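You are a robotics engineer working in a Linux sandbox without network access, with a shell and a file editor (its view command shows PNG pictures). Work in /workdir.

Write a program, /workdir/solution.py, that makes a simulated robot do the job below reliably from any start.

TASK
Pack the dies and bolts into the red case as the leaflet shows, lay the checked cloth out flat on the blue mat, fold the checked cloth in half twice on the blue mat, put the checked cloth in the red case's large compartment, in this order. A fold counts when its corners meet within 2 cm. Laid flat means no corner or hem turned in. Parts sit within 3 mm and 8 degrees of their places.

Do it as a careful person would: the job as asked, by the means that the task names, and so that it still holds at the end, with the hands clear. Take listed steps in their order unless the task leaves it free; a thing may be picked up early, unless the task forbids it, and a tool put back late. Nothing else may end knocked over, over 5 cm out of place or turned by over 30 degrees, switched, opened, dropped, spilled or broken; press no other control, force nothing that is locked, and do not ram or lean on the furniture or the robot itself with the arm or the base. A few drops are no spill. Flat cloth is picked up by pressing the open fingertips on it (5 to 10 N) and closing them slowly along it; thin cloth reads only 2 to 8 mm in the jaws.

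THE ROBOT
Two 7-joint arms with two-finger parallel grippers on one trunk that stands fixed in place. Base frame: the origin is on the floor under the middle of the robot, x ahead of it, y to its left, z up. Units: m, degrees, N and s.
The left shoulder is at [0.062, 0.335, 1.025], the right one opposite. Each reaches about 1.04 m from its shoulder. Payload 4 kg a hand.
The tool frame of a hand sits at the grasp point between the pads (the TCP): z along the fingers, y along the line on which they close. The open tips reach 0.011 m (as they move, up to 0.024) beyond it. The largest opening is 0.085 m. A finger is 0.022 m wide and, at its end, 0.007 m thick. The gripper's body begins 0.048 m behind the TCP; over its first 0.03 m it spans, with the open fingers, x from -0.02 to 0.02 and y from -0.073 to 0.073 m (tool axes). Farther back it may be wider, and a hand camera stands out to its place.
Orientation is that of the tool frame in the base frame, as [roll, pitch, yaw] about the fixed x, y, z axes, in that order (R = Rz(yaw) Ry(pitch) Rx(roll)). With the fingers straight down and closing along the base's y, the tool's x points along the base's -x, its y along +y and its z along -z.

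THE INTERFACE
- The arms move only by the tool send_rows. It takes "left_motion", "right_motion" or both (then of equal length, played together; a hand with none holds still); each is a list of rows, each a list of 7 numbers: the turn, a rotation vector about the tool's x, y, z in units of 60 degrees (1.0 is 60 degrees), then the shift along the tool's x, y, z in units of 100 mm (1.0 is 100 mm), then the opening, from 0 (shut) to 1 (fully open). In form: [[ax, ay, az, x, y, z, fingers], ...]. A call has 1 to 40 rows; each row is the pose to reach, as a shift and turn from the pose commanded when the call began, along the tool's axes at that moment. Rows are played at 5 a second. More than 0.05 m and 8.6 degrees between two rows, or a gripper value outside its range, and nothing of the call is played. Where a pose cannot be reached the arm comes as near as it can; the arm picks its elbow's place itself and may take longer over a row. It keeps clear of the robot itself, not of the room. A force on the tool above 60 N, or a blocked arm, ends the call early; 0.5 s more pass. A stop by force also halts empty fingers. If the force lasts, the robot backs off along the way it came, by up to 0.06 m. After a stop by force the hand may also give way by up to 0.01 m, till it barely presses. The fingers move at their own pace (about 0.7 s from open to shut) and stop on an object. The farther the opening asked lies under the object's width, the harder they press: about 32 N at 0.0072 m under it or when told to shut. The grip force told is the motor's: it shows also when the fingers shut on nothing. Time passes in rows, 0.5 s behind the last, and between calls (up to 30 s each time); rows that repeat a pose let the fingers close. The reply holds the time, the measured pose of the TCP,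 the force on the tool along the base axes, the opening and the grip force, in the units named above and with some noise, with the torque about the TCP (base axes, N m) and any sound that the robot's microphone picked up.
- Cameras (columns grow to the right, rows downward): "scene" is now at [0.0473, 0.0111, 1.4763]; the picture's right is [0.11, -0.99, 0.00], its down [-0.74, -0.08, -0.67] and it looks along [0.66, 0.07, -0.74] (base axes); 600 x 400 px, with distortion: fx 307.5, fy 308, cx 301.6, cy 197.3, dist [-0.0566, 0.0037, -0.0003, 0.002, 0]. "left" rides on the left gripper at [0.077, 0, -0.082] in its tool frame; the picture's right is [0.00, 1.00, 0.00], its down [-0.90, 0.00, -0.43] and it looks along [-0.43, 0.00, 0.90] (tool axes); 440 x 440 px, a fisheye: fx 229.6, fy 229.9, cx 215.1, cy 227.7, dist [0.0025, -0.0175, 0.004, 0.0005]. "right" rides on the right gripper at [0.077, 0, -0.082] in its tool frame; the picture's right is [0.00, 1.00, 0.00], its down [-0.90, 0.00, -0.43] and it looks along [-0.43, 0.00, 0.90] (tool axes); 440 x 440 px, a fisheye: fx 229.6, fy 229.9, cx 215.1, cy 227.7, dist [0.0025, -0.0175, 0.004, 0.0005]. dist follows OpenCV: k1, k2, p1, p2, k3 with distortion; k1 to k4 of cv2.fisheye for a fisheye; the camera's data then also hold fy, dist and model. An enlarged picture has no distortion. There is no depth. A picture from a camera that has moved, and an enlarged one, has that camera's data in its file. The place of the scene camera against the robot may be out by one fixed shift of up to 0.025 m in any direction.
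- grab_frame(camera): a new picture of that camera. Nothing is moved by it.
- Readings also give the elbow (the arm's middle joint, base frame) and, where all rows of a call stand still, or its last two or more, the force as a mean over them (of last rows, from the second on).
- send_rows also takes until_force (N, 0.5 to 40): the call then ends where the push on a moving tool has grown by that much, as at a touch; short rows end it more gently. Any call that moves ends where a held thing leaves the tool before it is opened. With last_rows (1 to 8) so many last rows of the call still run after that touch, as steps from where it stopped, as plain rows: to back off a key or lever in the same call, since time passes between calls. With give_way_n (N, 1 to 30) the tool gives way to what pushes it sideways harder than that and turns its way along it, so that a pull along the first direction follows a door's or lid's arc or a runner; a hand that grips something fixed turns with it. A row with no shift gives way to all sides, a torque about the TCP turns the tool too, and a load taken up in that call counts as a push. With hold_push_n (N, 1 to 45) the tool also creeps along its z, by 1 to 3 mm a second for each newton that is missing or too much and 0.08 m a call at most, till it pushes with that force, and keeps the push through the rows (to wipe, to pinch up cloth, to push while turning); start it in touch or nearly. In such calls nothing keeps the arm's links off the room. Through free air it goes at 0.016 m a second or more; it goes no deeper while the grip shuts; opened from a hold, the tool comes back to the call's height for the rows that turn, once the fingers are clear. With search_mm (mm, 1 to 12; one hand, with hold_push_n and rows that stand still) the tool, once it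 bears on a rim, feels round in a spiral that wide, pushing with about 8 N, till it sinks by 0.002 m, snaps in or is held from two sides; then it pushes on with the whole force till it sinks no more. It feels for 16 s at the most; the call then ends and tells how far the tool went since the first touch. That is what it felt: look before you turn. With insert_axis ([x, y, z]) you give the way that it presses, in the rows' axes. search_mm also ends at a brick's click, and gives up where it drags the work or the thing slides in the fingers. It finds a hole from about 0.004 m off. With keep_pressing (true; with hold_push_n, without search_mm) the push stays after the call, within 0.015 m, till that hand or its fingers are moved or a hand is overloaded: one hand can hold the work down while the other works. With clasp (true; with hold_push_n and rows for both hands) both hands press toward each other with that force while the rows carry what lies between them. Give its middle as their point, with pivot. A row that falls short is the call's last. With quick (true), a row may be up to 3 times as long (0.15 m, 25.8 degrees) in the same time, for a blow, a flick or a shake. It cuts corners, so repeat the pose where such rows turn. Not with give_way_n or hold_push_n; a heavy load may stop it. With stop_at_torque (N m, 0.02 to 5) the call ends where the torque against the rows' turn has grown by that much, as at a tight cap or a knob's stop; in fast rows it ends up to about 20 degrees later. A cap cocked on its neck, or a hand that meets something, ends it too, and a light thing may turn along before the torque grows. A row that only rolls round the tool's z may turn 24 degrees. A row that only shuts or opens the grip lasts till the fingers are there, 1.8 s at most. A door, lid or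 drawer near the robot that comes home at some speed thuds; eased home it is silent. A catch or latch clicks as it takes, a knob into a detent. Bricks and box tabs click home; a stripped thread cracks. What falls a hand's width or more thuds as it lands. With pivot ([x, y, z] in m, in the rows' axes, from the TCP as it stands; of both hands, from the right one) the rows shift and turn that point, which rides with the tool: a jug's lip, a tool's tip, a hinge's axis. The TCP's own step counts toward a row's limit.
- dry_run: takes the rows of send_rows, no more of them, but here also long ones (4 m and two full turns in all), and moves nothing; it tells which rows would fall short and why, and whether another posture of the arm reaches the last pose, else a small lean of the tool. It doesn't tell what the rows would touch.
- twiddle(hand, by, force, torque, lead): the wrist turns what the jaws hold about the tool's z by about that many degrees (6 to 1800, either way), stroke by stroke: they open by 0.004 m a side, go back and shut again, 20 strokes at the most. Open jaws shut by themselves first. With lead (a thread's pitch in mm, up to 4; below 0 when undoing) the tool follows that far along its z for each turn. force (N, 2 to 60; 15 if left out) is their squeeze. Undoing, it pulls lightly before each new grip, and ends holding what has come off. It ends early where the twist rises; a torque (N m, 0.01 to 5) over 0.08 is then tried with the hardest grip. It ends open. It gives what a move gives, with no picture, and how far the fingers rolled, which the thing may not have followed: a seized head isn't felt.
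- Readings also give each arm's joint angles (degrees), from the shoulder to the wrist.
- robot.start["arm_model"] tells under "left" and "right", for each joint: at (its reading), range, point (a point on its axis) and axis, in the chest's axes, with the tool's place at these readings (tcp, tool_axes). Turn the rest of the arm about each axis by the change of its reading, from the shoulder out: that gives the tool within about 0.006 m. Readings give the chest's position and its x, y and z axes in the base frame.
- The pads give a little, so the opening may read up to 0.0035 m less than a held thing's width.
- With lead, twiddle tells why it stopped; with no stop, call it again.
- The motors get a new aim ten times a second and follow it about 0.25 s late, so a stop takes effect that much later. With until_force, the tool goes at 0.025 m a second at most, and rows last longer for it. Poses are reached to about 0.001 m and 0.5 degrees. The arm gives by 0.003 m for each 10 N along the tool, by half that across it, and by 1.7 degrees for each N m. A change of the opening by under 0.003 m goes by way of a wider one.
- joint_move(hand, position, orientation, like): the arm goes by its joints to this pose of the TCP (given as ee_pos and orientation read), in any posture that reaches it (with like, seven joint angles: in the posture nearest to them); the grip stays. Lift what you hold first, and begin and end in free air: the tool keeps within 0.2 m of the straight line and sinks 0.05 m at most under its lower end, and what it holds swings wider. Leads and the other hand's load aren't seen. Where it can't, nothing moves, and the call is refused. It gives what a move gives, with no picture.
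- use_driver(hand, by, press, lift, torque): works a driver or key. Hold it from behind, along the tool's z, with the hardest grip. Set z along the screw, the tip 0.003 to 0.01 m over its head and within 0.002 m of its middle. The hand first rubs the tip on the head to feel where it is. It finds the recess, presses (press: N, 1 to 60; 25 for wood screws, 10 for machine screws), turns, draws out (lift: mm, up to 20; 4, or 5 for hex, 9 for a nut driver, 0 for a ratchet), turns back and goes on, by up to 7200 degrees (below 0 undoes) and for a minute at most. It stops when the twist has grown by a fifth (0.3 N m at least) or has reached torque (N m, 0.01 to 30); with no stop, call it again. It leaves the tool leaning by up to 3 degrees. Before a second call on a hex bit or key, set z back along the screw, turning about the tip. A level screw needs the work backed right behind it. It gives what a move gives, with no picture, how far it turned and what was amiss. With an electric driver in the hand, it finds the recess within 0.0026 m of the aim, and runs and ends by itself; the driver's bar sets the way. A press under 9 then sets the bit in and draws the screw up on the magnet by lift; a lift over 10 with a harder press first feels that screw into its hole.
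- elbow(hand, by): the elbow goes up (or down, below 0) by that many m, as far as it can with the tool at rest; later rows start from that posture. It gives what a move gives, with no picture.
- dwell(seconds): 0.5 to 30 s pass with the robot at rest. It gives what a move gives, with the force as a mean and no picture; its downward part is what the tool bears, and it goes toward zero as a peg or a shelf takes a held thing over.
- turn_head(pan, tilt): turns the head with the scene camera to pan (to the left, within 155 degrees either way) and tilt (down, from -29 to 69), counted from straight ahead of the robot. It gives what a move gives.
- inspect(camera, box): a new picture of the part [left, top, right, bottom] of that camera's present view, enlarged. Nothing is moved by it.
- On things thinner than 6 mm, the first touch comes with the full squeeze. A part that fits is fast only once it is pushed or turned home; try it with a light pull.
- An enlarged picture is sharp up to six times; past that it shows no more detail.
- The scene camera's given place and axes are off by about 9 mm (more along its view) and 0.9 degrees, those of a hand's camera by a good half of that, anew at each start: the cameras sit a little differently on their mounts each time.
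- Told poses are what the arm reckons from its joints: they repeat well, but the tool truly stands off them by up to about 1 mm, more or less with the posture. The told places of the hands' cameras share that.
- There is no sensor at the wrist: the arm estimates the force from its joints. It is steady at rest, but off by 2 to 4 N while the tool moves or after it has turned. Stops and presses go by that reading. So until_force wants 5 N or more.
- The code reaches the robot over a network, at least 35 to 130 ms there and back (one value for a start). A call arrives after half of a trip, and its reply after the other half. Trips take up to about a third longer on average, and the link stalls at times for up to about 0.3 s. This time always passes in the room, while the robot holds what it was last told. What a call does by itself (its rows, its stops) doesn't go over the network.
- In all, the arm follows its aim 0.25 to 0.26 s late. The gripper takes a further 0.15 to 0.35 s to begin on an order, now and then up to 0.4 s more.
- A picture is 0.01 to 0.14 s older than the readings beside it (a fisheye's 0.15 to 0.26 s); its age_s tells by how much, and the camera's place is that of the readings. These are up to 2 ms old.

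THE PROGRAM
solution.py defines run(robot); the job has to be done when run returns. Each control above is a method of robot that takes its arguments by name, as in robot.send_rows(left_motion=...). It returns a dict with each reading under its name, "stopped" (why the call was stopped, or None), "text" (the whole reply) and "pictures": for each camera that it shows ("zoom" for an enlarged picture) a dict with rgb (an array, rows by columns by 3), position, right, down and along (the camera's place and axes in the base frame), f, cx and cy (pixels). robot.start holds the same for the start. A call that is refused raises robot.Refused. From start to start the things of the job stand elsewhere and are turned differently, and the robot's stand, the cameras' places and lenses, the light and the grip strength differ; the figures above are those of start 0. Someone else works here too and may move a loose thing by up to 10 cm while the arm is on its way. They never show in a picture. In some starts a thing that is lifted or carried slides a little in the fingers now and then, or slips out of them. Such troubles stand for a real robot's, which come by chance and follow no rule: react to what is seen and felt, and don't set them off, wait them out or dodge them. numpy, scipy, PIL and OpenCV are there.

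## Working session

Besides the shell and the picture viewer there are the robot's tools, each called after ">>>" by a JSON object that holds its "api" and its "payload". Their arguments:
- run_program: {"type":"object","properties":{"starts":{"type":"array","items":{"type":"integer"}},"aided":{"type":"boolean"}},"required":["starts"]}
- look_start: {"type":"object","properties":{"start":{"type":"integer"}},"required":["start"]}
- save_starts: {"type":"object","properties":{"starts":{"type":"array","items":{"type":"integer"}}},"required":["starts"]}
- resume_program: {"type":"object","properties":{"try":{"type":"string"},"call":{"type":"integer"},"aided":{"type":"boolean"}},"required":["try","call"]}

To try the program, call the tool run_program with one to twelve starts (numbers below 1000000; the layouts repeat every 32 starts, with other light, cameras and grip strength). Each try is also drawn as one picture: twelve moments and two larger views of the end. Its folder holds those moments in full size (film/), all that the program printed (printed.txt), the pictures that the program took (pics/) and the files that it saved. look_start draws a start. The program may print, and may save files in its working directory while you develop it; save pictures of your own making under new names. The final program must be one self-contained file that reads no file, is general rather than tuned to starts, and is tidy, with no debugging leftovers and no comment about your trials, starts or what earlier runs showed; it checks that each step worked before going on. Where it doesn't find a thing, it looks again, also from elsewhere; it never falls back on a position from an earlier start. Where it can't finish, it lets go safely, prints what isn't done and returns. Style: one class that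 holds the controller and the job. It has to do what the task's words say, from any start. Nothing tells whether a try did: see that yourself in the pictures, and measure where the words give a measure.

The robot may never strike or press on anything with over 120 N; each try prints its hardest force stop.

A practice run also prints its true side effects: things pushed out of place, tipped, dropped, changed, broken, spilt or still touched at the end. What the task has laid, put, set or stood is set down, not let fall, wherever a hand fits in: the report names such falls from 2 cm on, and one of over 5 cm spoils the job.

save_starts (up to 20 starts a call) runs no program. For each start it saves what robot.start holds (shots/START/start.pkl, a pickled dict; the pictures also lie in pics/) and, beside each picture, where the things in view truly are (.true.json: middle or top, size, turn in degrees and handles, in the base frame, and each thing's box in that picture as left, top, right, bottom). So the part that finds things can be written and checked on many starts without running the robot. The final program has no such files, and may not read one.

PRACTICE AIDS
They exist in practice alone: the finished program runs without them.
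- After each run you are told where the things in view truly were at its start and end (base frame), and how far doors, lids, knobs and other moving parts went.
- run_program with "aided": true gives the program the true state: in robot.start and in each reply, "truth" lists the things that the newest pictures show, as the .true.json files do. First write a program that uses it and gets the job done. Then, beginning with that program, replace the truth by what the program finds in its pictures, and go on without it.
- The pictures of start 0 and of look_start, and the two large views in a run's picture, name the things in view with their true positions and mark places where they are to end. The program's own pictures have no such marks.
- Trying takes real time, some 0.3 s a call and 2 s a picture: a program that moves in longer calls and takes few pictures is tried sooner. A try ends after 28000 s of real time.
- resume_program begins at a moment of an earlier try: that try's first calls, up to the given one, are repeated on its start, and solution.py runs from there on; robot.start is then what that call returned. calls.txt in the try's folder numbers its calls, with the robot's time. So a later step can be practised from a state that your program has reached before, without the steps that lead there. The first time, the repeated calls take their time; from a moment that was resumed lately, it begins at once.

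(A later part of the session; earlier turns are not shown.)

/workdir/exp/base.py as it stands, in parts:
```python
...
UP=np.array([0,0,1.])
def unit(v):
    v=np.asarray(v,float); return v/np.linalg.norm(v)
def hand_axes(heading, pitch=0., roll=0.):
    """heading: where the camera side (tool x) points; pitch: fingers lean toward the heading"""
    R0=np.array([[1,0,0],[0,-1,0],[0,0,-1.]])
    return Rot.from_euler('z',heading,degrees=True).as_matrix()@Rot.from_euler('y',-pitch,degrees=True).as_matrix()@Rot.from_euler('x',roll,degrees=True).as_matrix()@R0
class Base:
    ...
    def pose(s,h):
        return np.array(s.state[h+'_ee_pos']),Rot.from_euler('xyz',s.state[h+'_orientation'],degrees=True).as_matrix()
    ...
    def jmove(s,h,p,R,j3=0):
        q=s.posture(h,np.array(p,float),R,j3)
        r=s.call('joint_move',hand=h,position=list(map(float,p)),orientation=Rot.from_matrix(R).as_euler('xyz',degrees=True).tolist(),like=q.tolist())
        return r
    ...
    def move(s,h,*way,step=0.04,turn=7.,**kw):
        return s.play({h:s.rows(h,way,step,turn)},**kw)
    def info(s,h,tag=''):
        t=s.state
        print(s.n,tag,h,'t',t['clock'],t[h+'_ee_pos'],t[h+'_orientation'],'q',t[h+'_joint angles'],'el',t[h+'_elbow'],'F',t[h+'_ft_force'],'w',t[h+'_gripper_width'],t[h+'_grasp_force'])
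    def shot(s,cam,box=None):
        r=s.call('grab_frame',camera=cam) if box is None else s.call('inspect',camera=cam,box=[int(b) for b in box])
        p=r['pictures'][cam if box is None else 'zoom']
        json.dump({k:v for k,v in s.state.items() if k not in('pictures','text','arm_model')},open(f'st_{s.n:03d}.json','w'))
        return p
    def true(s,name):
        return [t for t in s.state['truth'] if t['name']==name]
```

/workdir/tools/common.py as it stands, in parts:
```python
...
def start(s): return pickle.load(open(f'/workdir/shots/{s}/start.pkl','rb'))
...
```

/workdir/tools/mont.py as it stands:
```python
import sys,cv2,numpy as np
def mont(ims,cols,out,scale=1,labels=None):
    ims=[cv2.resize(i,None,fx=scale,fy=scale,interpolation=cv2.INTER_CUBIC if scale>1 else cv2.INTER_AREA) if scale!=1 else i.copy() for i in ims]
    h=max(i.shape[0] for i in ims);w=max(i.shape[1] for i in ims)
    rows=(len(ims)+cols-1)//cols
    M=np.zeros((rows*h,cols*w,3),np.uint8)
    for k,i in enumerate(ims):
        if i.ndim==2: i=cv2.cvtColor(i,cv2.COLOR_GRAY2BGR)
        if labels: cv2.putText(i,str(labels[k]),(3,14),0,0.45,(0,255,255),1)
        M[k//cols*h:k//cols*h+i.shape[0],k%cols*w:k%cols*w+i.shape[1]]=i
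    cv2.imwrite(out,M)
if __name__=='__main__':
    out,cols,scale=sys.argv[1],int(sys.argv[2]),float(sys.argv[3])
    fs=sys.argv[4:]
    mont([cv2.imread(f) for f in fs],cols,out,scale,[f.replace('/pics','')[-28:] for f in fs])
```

View /workdir/view/a.png

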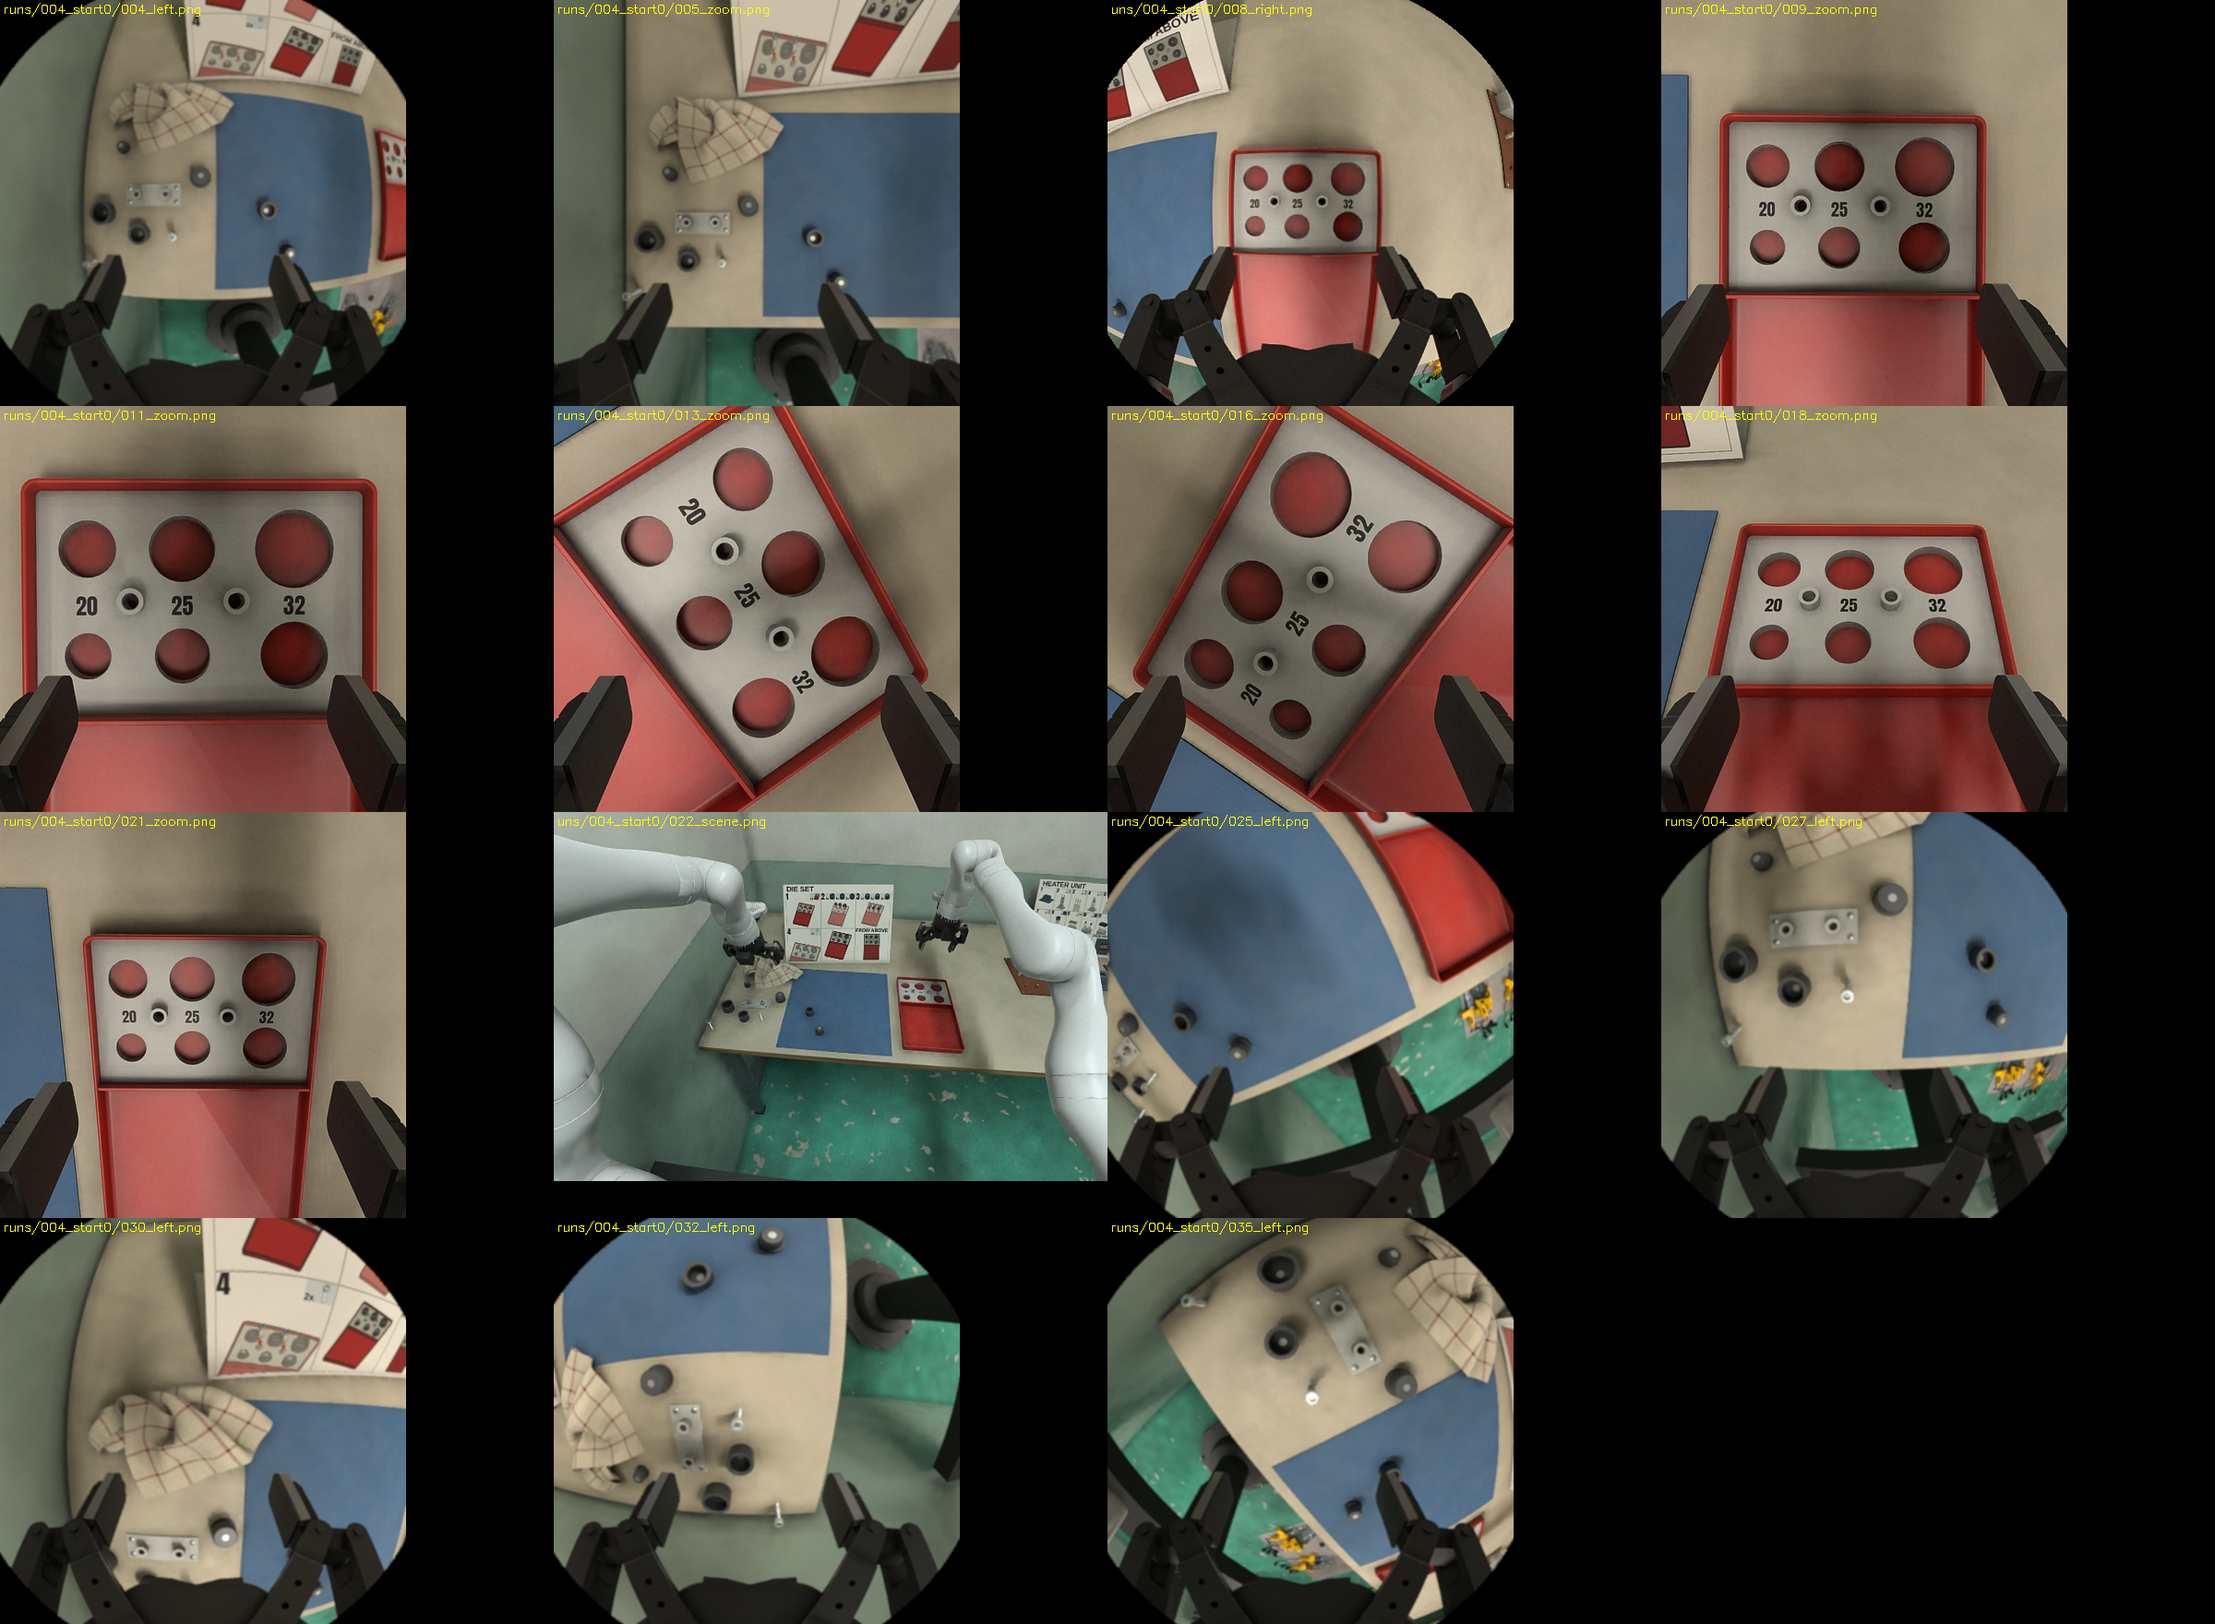

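```bash
cd /workdir; cat >> exp/base.py <<'E'
    def tip(s,w): return 0.024-0.0572+np.sqrt(0.0572**2-(w/2-0.006)**2)
    def cloth(s,tag=''):
        c=s.true('checked cloth')
        if c: print(s.n,tag,'cloth',c[0]['own_corners'],c[0]['lies_open'],c[0]['top_z'],{k:v for k,v in c[0].items() if k not in('own_corners','lies_open','top_z','name','corners')}); return c[0]
    def lean(s,h,p,least=0):
        sh=np.array([0.06,0.335 if h=='left' else -0.335,1.025]); d=np.array(p)-sh
        for a in range(least,70,5):
            r=np.hypot(d[0],d[1])-0.309*np.sin(np.radians(a)); z=d[2]+0.309*np.cos(np.radians(a))
            if np.hypot(r,z)<0.70: break
        return np.degrees(np.arctan2(d[1],d[0])),a
    def pinch(s,h,xy,R,w=0.04,z=0.742,push=7,n=8,hover=0.09):
        tip=np.array([xy[0],xy[1],z]); p=tip-R[:,2]*s.tip(w)+UP*0.011*abs(R[2,0])
        s.move(h,(p+UP*hover,R,w/.085),(p+UP*0.012,R,None,4))
        s.move(h,(p-UP*0.012,R),step=0.003,until_force=6); s.info(h,f'touch {p}')
        s.move(h,(None,None,0,n),(None,None,0,2),hold_push_n=push); s.info(h,'pinched')
E
cat > exp/e2.py <<'E'
def run(robot):
    s=Base(robot)
    t0=time.time()
    T=robot.start['truth']
    s.jmove('right',[0.45,-0.4,1.0],hand_axes(0,25))
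    s.jmove('left',[0.5,0.2,1.0],hand_axes(0,0)); s.info('left')
    k=0
    for t in T:
        if 'die' in t['name'] and 'case' not in t['name'] and t['centre'][1]<0.27:
            c=np.array(t['centre']); R=hand_axes(*s.lean('left',c+UP*.08)); c[2]=0.742+0.027
            s.move('left',(c+UP*.08,R,.7),(c,R),(c,R,0,4),(c+UP*.06,R))
            d=np.array([0.58+0.06*k,-0.2,0.772]);k+=1
            R=hand_axes(s.lean('left',d)[0],s.lean('left',c+UP*.08)[1]); d=np.array([0.525,-0.13+0.0*k,0.77])
            s.move('left',(d+UP*.06,R),(d,R),(d,R,.7,3),(d+UP*.1,R)); s.info('left')
    print('real',time.time()-t0)
    s.shot('scene')
    c=s.cloth()
    C=np.array(c['own_corners']); i=np.argmin(C[:,0]+C[:,1]*0.5)
    xy=C[i,:2]+unit((np.array(c['centre'])-C[i])[:2])*0.02
    hd,pi=s.lean('left',[*xy,0.86])
    R=hand_axes(hd,pi)
    s.pinch('left',xy,R)
    print('real',time.time()-t0)
    s.shot('left',[115,180,315,380])
    p,_=s.pose('left')
    s.move('left',(p+UP*0.1,R),([0.7,0.2,1.05],hand_axes(-20,35)),([0.65,0.1,1.2],hand_axes(-20,50)),step=0.025); s.info('left')
    print('real',time.time()-t0)
    s.shot('left');s.shot('scene'); s.cloth()
    s.move('right',([0.5,-0.25,1.0],hand_axes(60,85)));s.info('right')
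    s.shot('right')
    s.move('left',([0.76,0.13,1.13],hand_axes(-20,50)),([0.78,0.15,1.05],hand_axes(-20,45)),([0.58,-0.06,0.8],hand_axes(-30,20)),step=0.025);s.info('left')
    print('real',time.time()-t0)
    s.shot('scene',[200,140,400,280]);s.cloth()
    s.move('left',([0.57,-0.07,0.775],None),(None,None,0.5,3),([0.55,-0.07,0.85],None),([0.45,0.3,1.0],None))
    s.shot('scene',[200,140,400,280]);s.cloth()
    print('real',time.time()-t0)
E
cat exp/base.py exp/e2.py > solution.py
```

```text
(no output)
```

>>> {"api": "run_program", "payload": {"starts": [10,19,25], "aided": true}}

```text
start 10: the program ran to its end; ended at 75 s after 20 calls; force stops 0; side effects: none; picture: runs/005_start10/film.png
truly, at the start (base frame, m): small socket die middle [0.77, 0.423, 0.751], turned -173.0 degrees; small spigot die middle [0.54, 0.462, 0.751], turned 65.0 degrees; medium socket die middle [0.685, 0.281, 0.752], turned -1.0 degrees; medium spigot die middle [0.612, 0.355, 0.752], turned -17.0 degrees; large socket die middle [0.522, 0.399, 0.753], turned -17.0 degrees; large spigot die middle [0.663, 0.187, 0.755], turned 98.0 degrees; die bolt middle [0.595, 0.261, 0.761], turned -132.0 degrees; die bolt middle [0.691, 0.434, 0.761], turned -51.0 degrees; checked cloth middle [0.805, 0.379, 0.755], its own corners [[0.787, 0.463, 0.743], [0.849, 0.435, 0.744], [0.772, 0.26, 0.741], [0.702, 0.401, 0.744]], 30% lying open; blue mat top [0.697, 0.06, 0.742], turned -90.0 degrees; red case's large compartment top [0.629, -0.245, 0.744], turned -90.0 degrees
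truly, at the end (base frame, m): small socket die middle [0.77, 0.423, 0.751], turned -173.0 degrees; small spigot die middle [0.54, 0.462, 0.751], turned 65.0 degrees; medium socket die middle [0.685, 0.281, 0.752], turned -1.0 degrees; medium spigot die middle [0.612, 0.355, 0.752], turned -17.0 degrees; large socket die middle [0.522, 0.399, 0.753], turned -17.0 degrees; large spigot die middle [0.525, -0.131, 0.755], turned 66.0 degrees; die bolt middle [0.553, -0.194, 0.749], turned -7.0 degrees; die bolt middle [0.691, 0.434, 0.761], turned -51.0 degrees; checked cloth middle [0.663, 0.001, 0.752], its own corners [[0.705, 0.141, 0.743], [0.778, 0.054, 0.743], [0.595, -0.038, 0.743], [0.655, -0.031, 0.743]], 37% lying open; blue mat top [0.697, 0.06, 0.742], turned -90.0 degrees; red case's large compartment top [0.629, -0.245, 0.744], turned -90.0 degrees; red die case middle [0.692, -0.245, 0.752], turned -90.0 degrees
2  left t 14.6 [0.5003, 0.2004, 0.9998] [-179.9, -0.1, 0.0] q [16.0, 22.7, -0.4, 86.6, 0.3, 70.7, -16.5] el [0.2172, 0.2901, 1.413] F [0.2, 1.7, -4.4] w 0.0851 0.1
4  left t 23.8 [0.5252, -0.1304, 0.87] [179.9, 0.0, -45.7] q [41.6, 56.7, -8.4, 47.9, 7.1, 75.7, -2.3] el [0.326, 0.1009, 1.2561] F [-0.2, 1.7, -5.3] w 0.0599 0.1
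6  left t 39.3 [0.5256, -0.1304, 0.8686] [-179.8, -0.1, -42.8] q [42.0, 56.7, -7.3, 48.2, 6.5, 75.3, -5.0] el [0.3239, 0.0989, 1.2569] F [-1.4, 2.0, -6.2] w 0.0596 0.1
real 56.72045159339905
7  cloth [[0.787, 0.463, 0.743], [0.849, 0.435, 0.744], [0.772, 0.26, 0.741], [0.702, 0.401, 0.744]] 0.3 0.8 {'centre': [0.805, 0.379, 0.755]}
  stopped: 9 stopped in row 8 (left hand): the force on the tool changed by as much as was asked; the commanded pose now lies on the row's line, as far along as the tool got
9 touch [0.7735 0.2796 0.7658] left t 46.0 [0.7735, 0.2799, 0.7647] [-179.9, -9.9, -4.5] q [3.8, 64.3, -0.3, 51.6, 0.2, 54.2, 0.5] el [0.4389, 0.3098, 1.2071] F [-1.7, 0.2, 0.7] w 0.0403 0.2
10 pinched left t 55.1 [0.7755, 0.282, 0.7663] [-179.6, -10.2, -4.4] q [3.8, 64.3, 0.0, 51.4, 0.4, 54.1, 0.3] el [0.4389, 0.3098, 1.2071] F [1.5, 3.0, 7.0] w 0.0044 5.2
real 113.43750810623169
12  left t 60.2 [0.6503, 0.1011, 1.1964] [179.0, -49.9, -19.4] q [15.1, 12.0, -7.9, 85.6, 4.9, 32.7, -5.0] el [0.145, 0.313, 1.437] F [0.0, 0.5, 0.8] w 0.0019 41.5
real 138.83385181427002
14  cloth [[0.649, 0.134, 0.932], [0.728, 0.076, 0.959], [0.663, 0.076, 1.093], [0.672, 0.05, 1.059]] 0.14 1.199 {'centre': [0.686, 0.093, 1.073]}
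15  right t 64.0 [0.4997, -0.2503, 1.0005] [177.3, -85.0, 62.4] q [-27.4, 42.3, 8.3, 127.6, -87.0, 91.2, 170.2] el [0.309, -0.465, 1.3361] F [1.5, 1.9, 1.4] w 0.0851 0.1
17  left t 70.0 [0.5791, -0.0591, 0.8008] [-179.9, -19.9, -30.1] q [38.3, 48.2, 0.4, 84.6, 5.5, 27.6, -12.4] el [0.3099, 0.1399, 1.305] F [0.8, 0.8, 1.7] w 0.0019 42.3
real 186.57798767089844
18  cloth [[0.716, 0.141, 0.743], [0.775, 0.067, 0.742], [0.597, -0.037, 0.743], [0.648, -0.021, 0.743]] 0.35 0.792 {'centre': [0.671, 0.011, 0.756]}
20  cloth [[0.705, 0.141, 0.743], [0.778, 0.054, 0.743], [0.595, -0.038, 0.743], [0.655, -0.031, 0.743]] 0.37 0.779 {'centre': [0.663, 0.001, 0.752]}
real 204.56865859031677

start 19: the program ran to its end; ended at 67 s after 20 calls; force stops 0; side effects: none; picture: runs/005_start19/film.png
truly, at the start (base frame, m): small socket die middle [0.553, 0.272, 0.751], turned -146.0 degrees; small spigot die middle [0.67, 0.214, 0.753], turned -39.0 degrees; medium socket die middle [0.661, 0.447, 0.752], turned -75.0 degrees; medium spigot die middle [0.739, 0.26, 0.752], turned -175.0 degrees; large socket die middle [0.555, 0.43, 0.753], turned 38.0 degrees; large spigot die middle [0.589, 0.361, 0.753], turned -172.0 degrees; die bolt middle [0.54, 0.339, 0.761], turned -66.0 degrees; die bolt middle [0.74, 0.351, 0.761], turned 126.0 degrees; checked cloth middle [0.824, 0.358, 0.757], its own corners [[0.784, 0.428, 0.742], [0.849, 0.425, 0.744], [0.789, 0.257, 0.741], [0.74, 0.379, 0.741]], 26% lying open; blue mat top [0.697, 0.06, 0.742], turned -90.0 degrees; red case's large compartment top [0.629, -0.245, 0.744], turned -90.0 degrees; red die case middle [0.692, -0.245, 0.752], turned -90.0 degrees
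truly, at the end (base frame, m): small socket die middle [0.553, 0.272, 0.751], turned -146.0 degrees; small spigot die middle [0.525, -0.13, 0.752], turned -74.0 degrees; medium socket die middle [0.661, 0.447, 0.752], turned -75.0 degrees; medium spigot die middle [0.529, -0.136, 0.775], turned 150.0 degrees; large socket die middle [0.555, 0.43, 0.753], turned 38.0 degrees; large spigot die middle [0.589, 0.361, 0.753], turned -172.0 degrees; die bolt middle [0.54, 0.339, 0.761], turned -66.0 degrees; die bolt middle [0.74, 0.351, 0.761], turned 126.0 degrees; checked cloth middle [0.664, -0.002, 0.753], its own corners [[0.773, 0.055, 0.743], [0.787, 0.035, 0.743], [0.604, 0.0, 0.743], [0.601, 0.016, 0.743]], 34% lying open; blue mat top [0.697, 0.06, 0.742], turned -90.0 degrees; red case's large compartment top [0.629, -0.245, 0.744], turned -90.0 degrees; red die case middle [0.692, -0.245, 0.752], turned -90.0 degrees
2  left t 14.2 [0.4998, 0.1999, 1.0001] [-179.9, 0.2, 0.3] q [16.5, 22.8, 0.3, 86.4, -0.1, 71.0, -16.5] el [0.218, 0.2891, 1.4129] F [-2.7, 1.3, -2.4] w 0.0851 0.0
4  left t 23.4 [0.5258, -0.1306, 0.8687] [-179.8, 0.0, -45.7] q [41.9, 56.9, -7.7, 47.8, 6.8, 75.7, -2.1] el [0.326, 0.0991, 1.2552] F [-3.7, 1.2, -1.5] w 0.0597 0.1
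6  left t 34.8 [0.5257, -0.1299, 0.8695] [179.9, -0.1, -42.8] q [42.0, 56.6, -6.9, 48.2, 5.8, 75.4, -4.5] el [0.3241, 0.099, 1.257] F [-2.6, -0.4, -2.4] w 0.06 0.0
real 44.344809770584106
7  cloth [[0.784, 0.428, 0.742], [0.849, 0.425, 0.744], [0.789, 0.257, 0.741], [0.74, 0.379, 0.741]] 0.26 0.797 {'centre': [0.824, 0.358, 0.757]}
  stopped: 9 stopped in row 9 (left hand): the force on the tool changed by as much as was asked; the commanded pose now lies on the row's line, as far along as the tool got
9 touch [0.7917 0.2762 0.7658] left t 41.6 [0.7919, 0.2762, 0.7645] [-179.7, -10.0, -4.4] q [4.4, 67.4, 0.4, 44.6, -0.2, 58.1, 0.2] el [0.4478, 0.3061, 1.187] F [1.6, 1.9, 0.9] w 0.0401 0.3
10 pinched left t 46.0 [0.7953, 0.2762, 0.7661] [-179.9, -10.5, -4.4] q [4.1, 67.5, 0.3, 44.1, -0.3, 58.0, 0.5] el [0.4481, 0.3071, 1.186] F [1.6, 1.5, 7.1] w 0.0029 25.7
real 93.76221489906311
12  left t 51.0 [0.6506, 0.1022, 1.1933] [179.6, -49.2, -19.8] q [15.8, 12.2, -7.1, 85.4, 5.1, 33.3, -5.0] el [0.1459, 0.3109, 1.4359] F [2.5, -0.2, -2.2] w 0.0029 26.5
real 121.13078212738037
14  cloth [[0.68, 0.086, 0.924], [0.723, 0.107, 0.942], [0.656, 0.107, 1.09], [0.66, 0.132, 1.078]] 0.11 1.197 {'centre': [0.681, 0.101, 1.066]}
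15  right t 55.1 [0.5001, -0.2505, 1.0006] [179.3, -85.0, 60.7] q [-28.0, 42.3, 7.4, 127.2, -86.5, 90.6, 169.6] el [0.3078, -0.4681, 1.336] F [0.2, 1.8, -3.9] w 0.0851 0.0
17  left t 61.1 [0.5812, -0.0599, 0.7996] [-179.6, -20.1, -30.2] q [38.8, 48.4, 1.1, 84.3, 5.1, 27.5, -12.3] el [0.309, 0.1372, 1.304] F [0.6, -2.0, 0.1] w 0.0029 25.9
real 168.470778465271
18  cloth [[0.776, 0.061, 0.743], [0.794, 0.049, 0.743], [0.607, 0.001, 0.743], [0.603, 0.017, 0.743]] 0.32 0.792 {'centre': [0.671, 0.006, 0.757]}
20  cloth [[0.773, 0.055, 0.743], [0.787, 0.035, 0.743], [0.604, 0.0, 0.743], [0.601, 0.016, 0.743]] 0.34 0.778 {'centre': [0.664, -0.002, 0.753]}
real 188.8214304447174

start 25: the program ran to its end; ended at 75 s after 20 calls; force stops 0; side effects: none; picture: runs/005_start25/film.png
truly, at the start (base frame, m): small socket die middle [0.573, 0.142, 0.753], turned -41.0 degrees; small spigot die middle [0.766, 0.41, 0.751], turned 102.0 degrees; medium socket die middle [0.683, 0.265, 0.752], turned -108.0 degrees; medium spigot die middle [0.622, 0.287, 0.752], turned -94.0 degrees; large socket die middle [0.551, 0.441, 0.753], turned -5.0 degrees; large spigot die middle [0.613, 0.348, 0.753], turned -13.0 degrees; die bolt middle [0.648, 0.455, 0.761], turned 150.0 degrees; die bolt middle [0.546, 0.315, 0.761], turned 42.0 degrees; checked cloth middle [0.836, 0.289, 0.757], its own corners [[0.802, 0.376, 0.746], [0.871, 0.354, 0.742], [0.783, 0.185, 0.743], [0.767, 0.284, 0.741]], 22% lying open; blue mat top [0.697, 0.06, 0.742], turned -90.0 degrees; red case's large compartment top [0.629, -0.245, 0.744], turned -90.0 degrees; red die case middle [0.692, -0.245, 0.752], turned -90.0 degrees
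truly, at the end (base frame, m): small socket die middle [0.528, -0.128, 0.752], turned -67.0 degrees; small spigot die middle [0.766, 0.41, 0.751], turned 102.0 degrees; medium socket die middle [0.528, -0.134, 0.775], turned -147.0 degrees; medium spigot die middle [0.622, 0.287, 0.752], turned -94.0 degrees; large socket die middle [0.551, 0.441, 0.753], turned -5.0 degrees; large spigot die middle [0.613, 0.348, 0.753], turned -13.0 degrees; die bolt middle [0.648, 0.455, 0.761], turned 150.0 degrees; die bolt middle [0.546, 0.315, 0.761], turned 42.0 degrees; checked cloth middle [0.689, 0.017, 0.749], its own corners [[0.833, 0.106, 0.743], [0.728, 0.102, 0.743], [0.603, -0.055, 0.743], [0.651, 0.047, 0.771]], 41% lying open; blue mat top [0.697, 0.06, 0.742], turned -90.0 degrees; red case's large compartment top [0.629, -0.245, 0.744], turned -90.0 degrees; red die case middle [0.692, -0.245, 0.752], turned -90.0 degrees
2  left t 16.2 [0.5001, 0.2001, 0.9999] [-179.9, 0.0, 0.0] q [15.8, 22.7, -0.8, 86.6, 0.5, 70.8, -16.7] el [0.217, 0.2909, 1.4131] F [-0.5, 2.9, 1.1] w 0.0853 0.1
4  left t 25.2 [0.5248, -0.1297, 0.8693] [-180.0, 0.0, -45.8] q [41.2, 56.7, -9.5, 48.3, 8.2, 75.4, -2.7] el [0.3279, 0.103, 1.2571] F [-0.3, 2.4, 0.3] w 0.06 0.1
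6  left t 36.0 [0.5247, -0.1297, 0.87] [-179.8, 0.0, -42.8] q [41.8, 56.6, -8.0, 48.3, 7.1, 75.5, -5.2] el [0.3251, 0.0999, 1.2571] F [0.8, 2.3, 0.7] w 0.0595 0.0
real 49.36990475654602
7  cloth [[0.802, 0.376, 0.746], [0.871, 0.354, 0.742], [0.783, 0.185, 0.743], [0.767, 0.284, 0.741]] 0.22 0.794 {'centre': [0.836, 0.289, 0.757]}
  stopped: 9 stopped in row 7 (left hand): the force on the tool changed by as much as was asked; the commanded pose now lies on the row's line, as far along as the tool got
9 touch [0.7864 0.2038 0.7663] left t 41.5 [0.786, 0.2035, 0.7663] [179.8, -15.0, -10.1] q [8.9, 64.0, -2.0, 53.4, 2.0, 47.7, -0.6] el [0.4338, 0.277, 1.21] F [-0.8, 1.0, 0.3] w 0.04 0.4
10 pinched left t 55.1 [0.7892, 0.2056, 0.7679] [-179.9, -15.3, -10.2] q [8.8, 64.1, -1.9, 53.0, 2.2, 47.6, -0.5] el [0.4349, 0.277, 1.209] F [-1.6, 2.4, 6.9] w 0.0015 9.3
real 116.03044033050537
12  left t 60.1 [0.6496, 0.0986, 1.1964] [179.6, -49.7, -19.8] q [15.5, 12.1, -8.1, 85.3, 6.4, 33.2, -6.4] el [0.1451, 0.3119, 1.4359] F [-1.3, 1.5, -0.8] w 0.0015 9.1
real 139.50674176216125
14  cloth [[0.728, 0.1, 0.905], [0.651, 0.103, 0.946], [0.67, 0.052, 1.136], [0.634, 0.112, 1.064]] 0.11 1.205 {'centre': [0.68, 0.101, 1.06]}
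15  right t 63.9 [0.5003, -0.2507, 0.9997] [-179.2, -85.1, 59.2] q [-28.2, 42.5, 7.1, 127.2, -86.6, 90.5, 169.7] el [0.3082, -0.4699, 1.3351] F [-4.2, 5.5, -0.2] w 0.0853 0.1
17  left t 69.7 [0.58, -0.0593, 0.7998] [-179.8, -20.0, -30.2] q [38.1, 48.4, 0.0, 84.5, 6.2, 27.5, -13.0] el [0.3109, 0.1399, 1.304] F [0.1, 2.5, 0.0] w 0.0015 8.8
real 180.12431168556213
18  cloth [[0.836, 0.112, 0.743], [0.728, 0.104, 0.743], [0.605, -0.055, 0.743], [0.655, 0.056, 0.772]] 0.39 0.797 {'centre': [0.693, 0.023, 0.754]}
20  cloth [[0.833, 0.106, 0.743], [0.728, 0.102, 0.743], [0.603, -0.055, 0.743], [0.651, 0.047, 0.771]] 0.41 0.771 {'centre': [0.689, 0.017, 0.749]}
real 197.5075342655182
```

```bash
cd /workdir; for d in $(ls -d runs/* | tail -3); do cut -c1-300 $d/printed.txt; done;  python3 tools/mont.py view/a.png 6 0.6 $(for d in $(ls -d runs/* | tail -3); do ls $d/pics/*.png | tail -n 6; done)
```

```text
2  left t 14.6 [0.5003, 0.2004, 0.9998] [-179.9, -0.1, 0.0] q [16.0, 22.7, -0.4, 86.6, 0.3, 70.7, -16.5] el [0.2172, 0.2901, 1.413] F [0.2, 1.7, -4.4] w 0.0851 0.1
4  left t 23.8 [0.5252, -0.1304, 0.87] [179.9, 0.0, -45.7] q [41.6, 56.7, -8.4, 47.9, 7.1, 75.7, -2.3] el [0.326, 0.1009, 1.2561] F [-0.2, 1.7, -5.3] w 0.0599 0.1
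6  left t 39.3 [0.5256, -0.1304, 0.8686] [-179.8, -0.1, -42.8] q [42.0, 56.7, -7.3, 48.2, 6.5, 75.3, -5.0] el [0.3239, 0.0989, 1.2569] F [-1.4, 2.0, -6.2] w 0.0596 0.1
real 56.72045159339905
7  cloth [[0.787, 0.463, 0.743], [0.849, 0.435, 0.744], [0.772, 0.26, 0.741], [0.702, 0.401, 0.744]] 0.3 0.8 {'centre': [0.805, 0.379, 0.755]}
  stopped: 9 stopped in row 8 (left hand): the force on the tool changed by as much as was asked; the commanded pose now lies on the row's line, as far along as the tool got
9 touch [0.7735 0.2796 0.7658] left t 46.0 [0.7735, 0.2799, 0.7647] [-179.9, -9.9, -4.5] q [3.8, 64.3, -0.3, 51.6, 0.2, 54.2, 0.5] el [0.4389, 0.3098, 1.2071] F [-1.7, 0.2, 0.7] w 0.0403 0.2
10 pinched left t 55.1 [0.7755, 0.282, 0.7663] [-179.6, -10.2, -4.4] q [3.8, 64.3, 0.0, 51.4, 0.4, 54.1, 0.3] el [0.4389, 0.3098, 1.2071] F [1.5, 3.0, 7.0] w 0.0044 5.2
real 113.43750810623169
12  left t 60.2 [0.6503, 0.1011, 1.1964] [179.0, -49.9, -19.4] q [15.1, 12.0, -7.9, 85.6, 4.9, 32.7, -5.0] el [0.145, 0.313, 1.437] F [0.0, 0.5, 0.8] w 0.0019 41.5
real 138.83385181427002
14  cloth [[0.649, 0.134, 0.932], [0.728, 0.076, 0.959], [0.663, 0.076, 1.093], [0.672, 0.05, 1.059]] 0.14 1.199 {'centre': [0.686, 0.093, 1.073]}
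15  right t 64.0 [0.4997, -0.2503, 1.0005] [177.3, -85.0, 62.4] q [-27.4, 42.3, 8.3, 127.6, -87.0, 91.2, 170.2] el [0.309, -0.465, 1.3361] F [1.5, 1.9, 1.4] w 0.0851 0.1
17  left t 70.0 [0.5791, -0.0591, 0.8008] [-179.9, -19.9, -30.1] q [38.3, 48.2, 0.4, 84.6, 5.5, 27.6, -12.4] el [0.3099, 0.1399, 1.305] F [0.8, 0.8, 1.7] w 0.0019 42.3
real 186.57798767089844
18  cloth [[0.716, 0.141, 0.743], [0.775, 0.067, 0.742], [0.597, -0.037, 0.743], [0.648, -0.021, 0.743]] 0.35 0.792 {'centre': [0.671, 0.011, 0.756]}
20  cloth [[0.705, 0.141, 0.743], [0.778, 0.054, 0.743], [0.595, -0.038, 0.743], [0.655, -0.031, 0.743]] 0.37 0.779 {'centre': [0.663, 0.001, 0.752]}
real 204.56865859031677
2  left t 14.2 [0.4998, 0.1999, 1.0001] [-179.9, 0.2, 0.3] q [16.5, 22.8, 0.3, 86.4, -0.1, 71.0, -16.5] el [0.218, 0.2891, 1.4129] F [-2.7, 1.3, -2.4] w 0.0851 0.0
4  left t 23.4 [0.5258, -0.1306, 0.8687] [-179.8, 0.0, -45.7] q [41.9, 56.9, -7.7, 47.8, 6.8, 75.7, -2.1] el [0.326, 0.0991, 1.2552] F [-3.7, 1.2, -1.5] w 0.0597 0.1
6  left t 34.8 [0.5257, -0.1299, 0.8695] [179.9, -0.1, -42.8] q [42.0, 56.6, -6.9, 48.2, 5.8, 75.4, -4.5] el [0.3241, 0.099, 1.257] F [-2.6, -0.4, -2.4] w 0.06 0.0
real 44.344809770584106
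7  cloth [[0.784, 0.428, 0.742], [0.849, 0.425, 0.744], [0.789, 0.257, 0.741], [0.74, 0.379, 0.741]] 0.26 0.797 {'centre': [0.824, 0.358, 0.757]}
  stopped: 9 stopped in row 9 (left hand): the force on the tool changed by as much as was asked; the commanded pose now lies on the row's line, as far along as the tool got
9 touch [0.7917 0.2762 0.7658] left t 41.6 [0.7919, 0.2762, 0.7645] [-179.7, -10.0, -4.4] q [4.4, 67.4, 0.4, 44.6, -0.2, 58.1, 0.2] el [0.4478, 0.3061, 1.187] F [1.6, 1.9, 0.9] w 0.0401 0.3
10 pinched left t 46.0 [0.7953, 0.2762, 0.7661] [-179.9, -10.5, -4.4] q [4.1, 67.5, 0.3, 44.1, -0.3, 58.0, 0.5] el [0.4481, 0.3071, 1.186] F [1.6, 1.5, 7.1] w 0.0029 25.7
real 93.76221489906311
12  left t 51.0 [0.6506, 0.1022, 1.1933] [179.6, -49.2, -19.8] q [15.8, 12.2, -7.1, 85.4, 5.1, 33.3, -5.0] el [0.1459, 0.3109, 1.4359] F [2.5, -0.2, -2.2] w 0.0029 26.5
real 121.13078212738037
14  cloth [[0.68, 0.086, 0.924], [0.723, 0.107, 0.942], [0.656, 0.107, 1.09], [0.66, 0.132, 1.078]] 0.11 1.197 {'centre': [0.681, 0.101, 1.066]}
15  right t 55.1 [0.5001, -0.2505, 1.0006] [179.3, -85.0, 60.7] q [-28.0, 42.3, 7.4, 127.2, -86.5, 90.6, 169.6] el [0.3078, -0.4681, 1.336] F [0.2, 1.8, -3.9] w 0.0851 0.0
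17  left t 61.1 [0.5812, -0.0599, 0.7996] [-179.6, -20.1, -30.2] q [38.8, 48.4, 1.1, 84.3, 5.1, 27.5, -12.3] el [0.309, 0.1372, 1.304] F [0.6, -2.0, 0.1] w 0.0029 25.9
real 168.470778465271
18  cloth [[0.776, 0.061, 0.743], [0.794, 0.049, 0.743], [0.607, 0.001, 0.743], [0.603, 0.017, 0.743]] 0.32 0.792 {'centre': [0.671, 0.006, 0.757]}
20  cloth [[0.773, 0.055, 0.743], [0.787, 0.035, 0.743], [0.604, 0.0, 0.743], [0.601, 0.016, 0.743]] 0.34 0.778 {'centre': [0.664, -0.002, 0.753]}
real 188.8214304447174
2  left t 16.2 [0.5001, 0.2001, 0.9999] [-179.9, 0.0, 0.0] q [15.8, 22.7, -0.8, 86.6, 0.5, 70.8, -16.7] el [0.217, 0.2909, 1.4131] F [-0.5, 2.9, 1.1] w 0.0853 0.1
4  left t 25.2 [0.5248, -0.1297, 0.8693] [-180.0, 0.0, -45.8] q [41.2, 56.7, -9.5, 48.3, 8.2, 75.4, -2.7] el [0.3279, 0.103, 1.2571] F [-0.3, 2.4, 0.3] w 0.06 0.1
6  left t 36.0 [0.5247, -0.1297, 0.87] [-179.8, 0.0, -42.8] q [41.8, 56.6, -8.0, 48.3, 7.1, 75.5, -5.2] el [0.3251, 0.0999, 1.2571] F [0.8, 2.3, 0.7] w 0.0595 0.0
real 49.36990475654602
7  cloth [[0.802, 0.376, 0.746], [0.871, 0.354, 0.742], [0.783, 0.185, 0.743], [0.767, 0.284, 0.741]] 0.22 0.794 {'centre': [0.836, 0.289, 0.757]}
  stopped: 9 stopped in row 7 (left hand): the force on the tool changed by as much as was asked; the commanded pose now lies on the row's line, as far along as the tool got
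9 touch [0.7864 0.2038 0.7663] left t 41.5 [0.786, 0.2035, 0.7663] [179.8, -15.0, -10.1] q [8.9, 64.0, -2.0, 53.4, 2.0, 47.7, -0.6] el [0.4338, 0.277, 1.21] F [-0.8, 1.0, 0.3] w 0.04 0.4
10 pinched left t 55.1 [0.7892, 0.2056, 0.7679] [-179.9, -15.3, -10.2] q [8.8, 64.1, -1.9, 53.0, 2.2, 47.6, -0.5] el [0.4349, 0.277, 1.209] F [-1.6, 2.4, 6.9] w 0.0015 9.3
real 116.03044033050537
12  left t 60.1 [0.6496, 0.0986, 1.1964] [179.6, -49.7, -19.8] q [15.5, 12.1, -8.1, 85.3, 6.4, 33.2, -6.4] el [0.1451, 0.3119, 1.4359] F [-1.3, 1.5, -0.8] w 0.0015 9.1
real 139.50674176216125
14  cloth [[0.728, 0.1, 0.905], [0.651, 0.103, 0.946], [0.67, 0.052, 1.136], [0.634, 0.112, 1.064]] 0.11 1.205 {'centre': [0.68, 0.101, 1.06]}
15  right t 63.9 [0.5003, -0.2507, 0.9997] [-179.2, -85.1, 59.2] q [-28.2, 42.5, 7.1, 127.2, -86.6, 90.5, 169.7] el [0.3082, -0.4699, 1.3351] F [-4.2, 5.5, -0.2] w 0.0853 0.1
17  left t 69.7 [0.58, -0.0593, 0.7998] [-179.8, -20.0, -30.2] q [38.1, 48.4, 0.0, 84.5, 6.2, 27.5, -13.0] el [0.3109, 0.1399, 1.304] F [0.1, 2.5, 0.0] w 0.0015 8.8
real 180.12431168556213
18  cloth [[0.836, 0.112, 0.743], [0.728, 0.104, 0.743], [0.605, -0.055, 0.743], [0.655, 0.056, 0.772]] 0.39 0.797 {'centre': [0.693, 0.023, 0.754]}
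20  cloth [[0.833, 0.106, 0.743], [0.728, 0.102, 0.743], [0.603, -0.055, 0.743], [0.651, 0.047, 0.771]] 0.41 0.771 {'centre': [0.689, 0.017, 0.749]}
real 197.5075342655182
```

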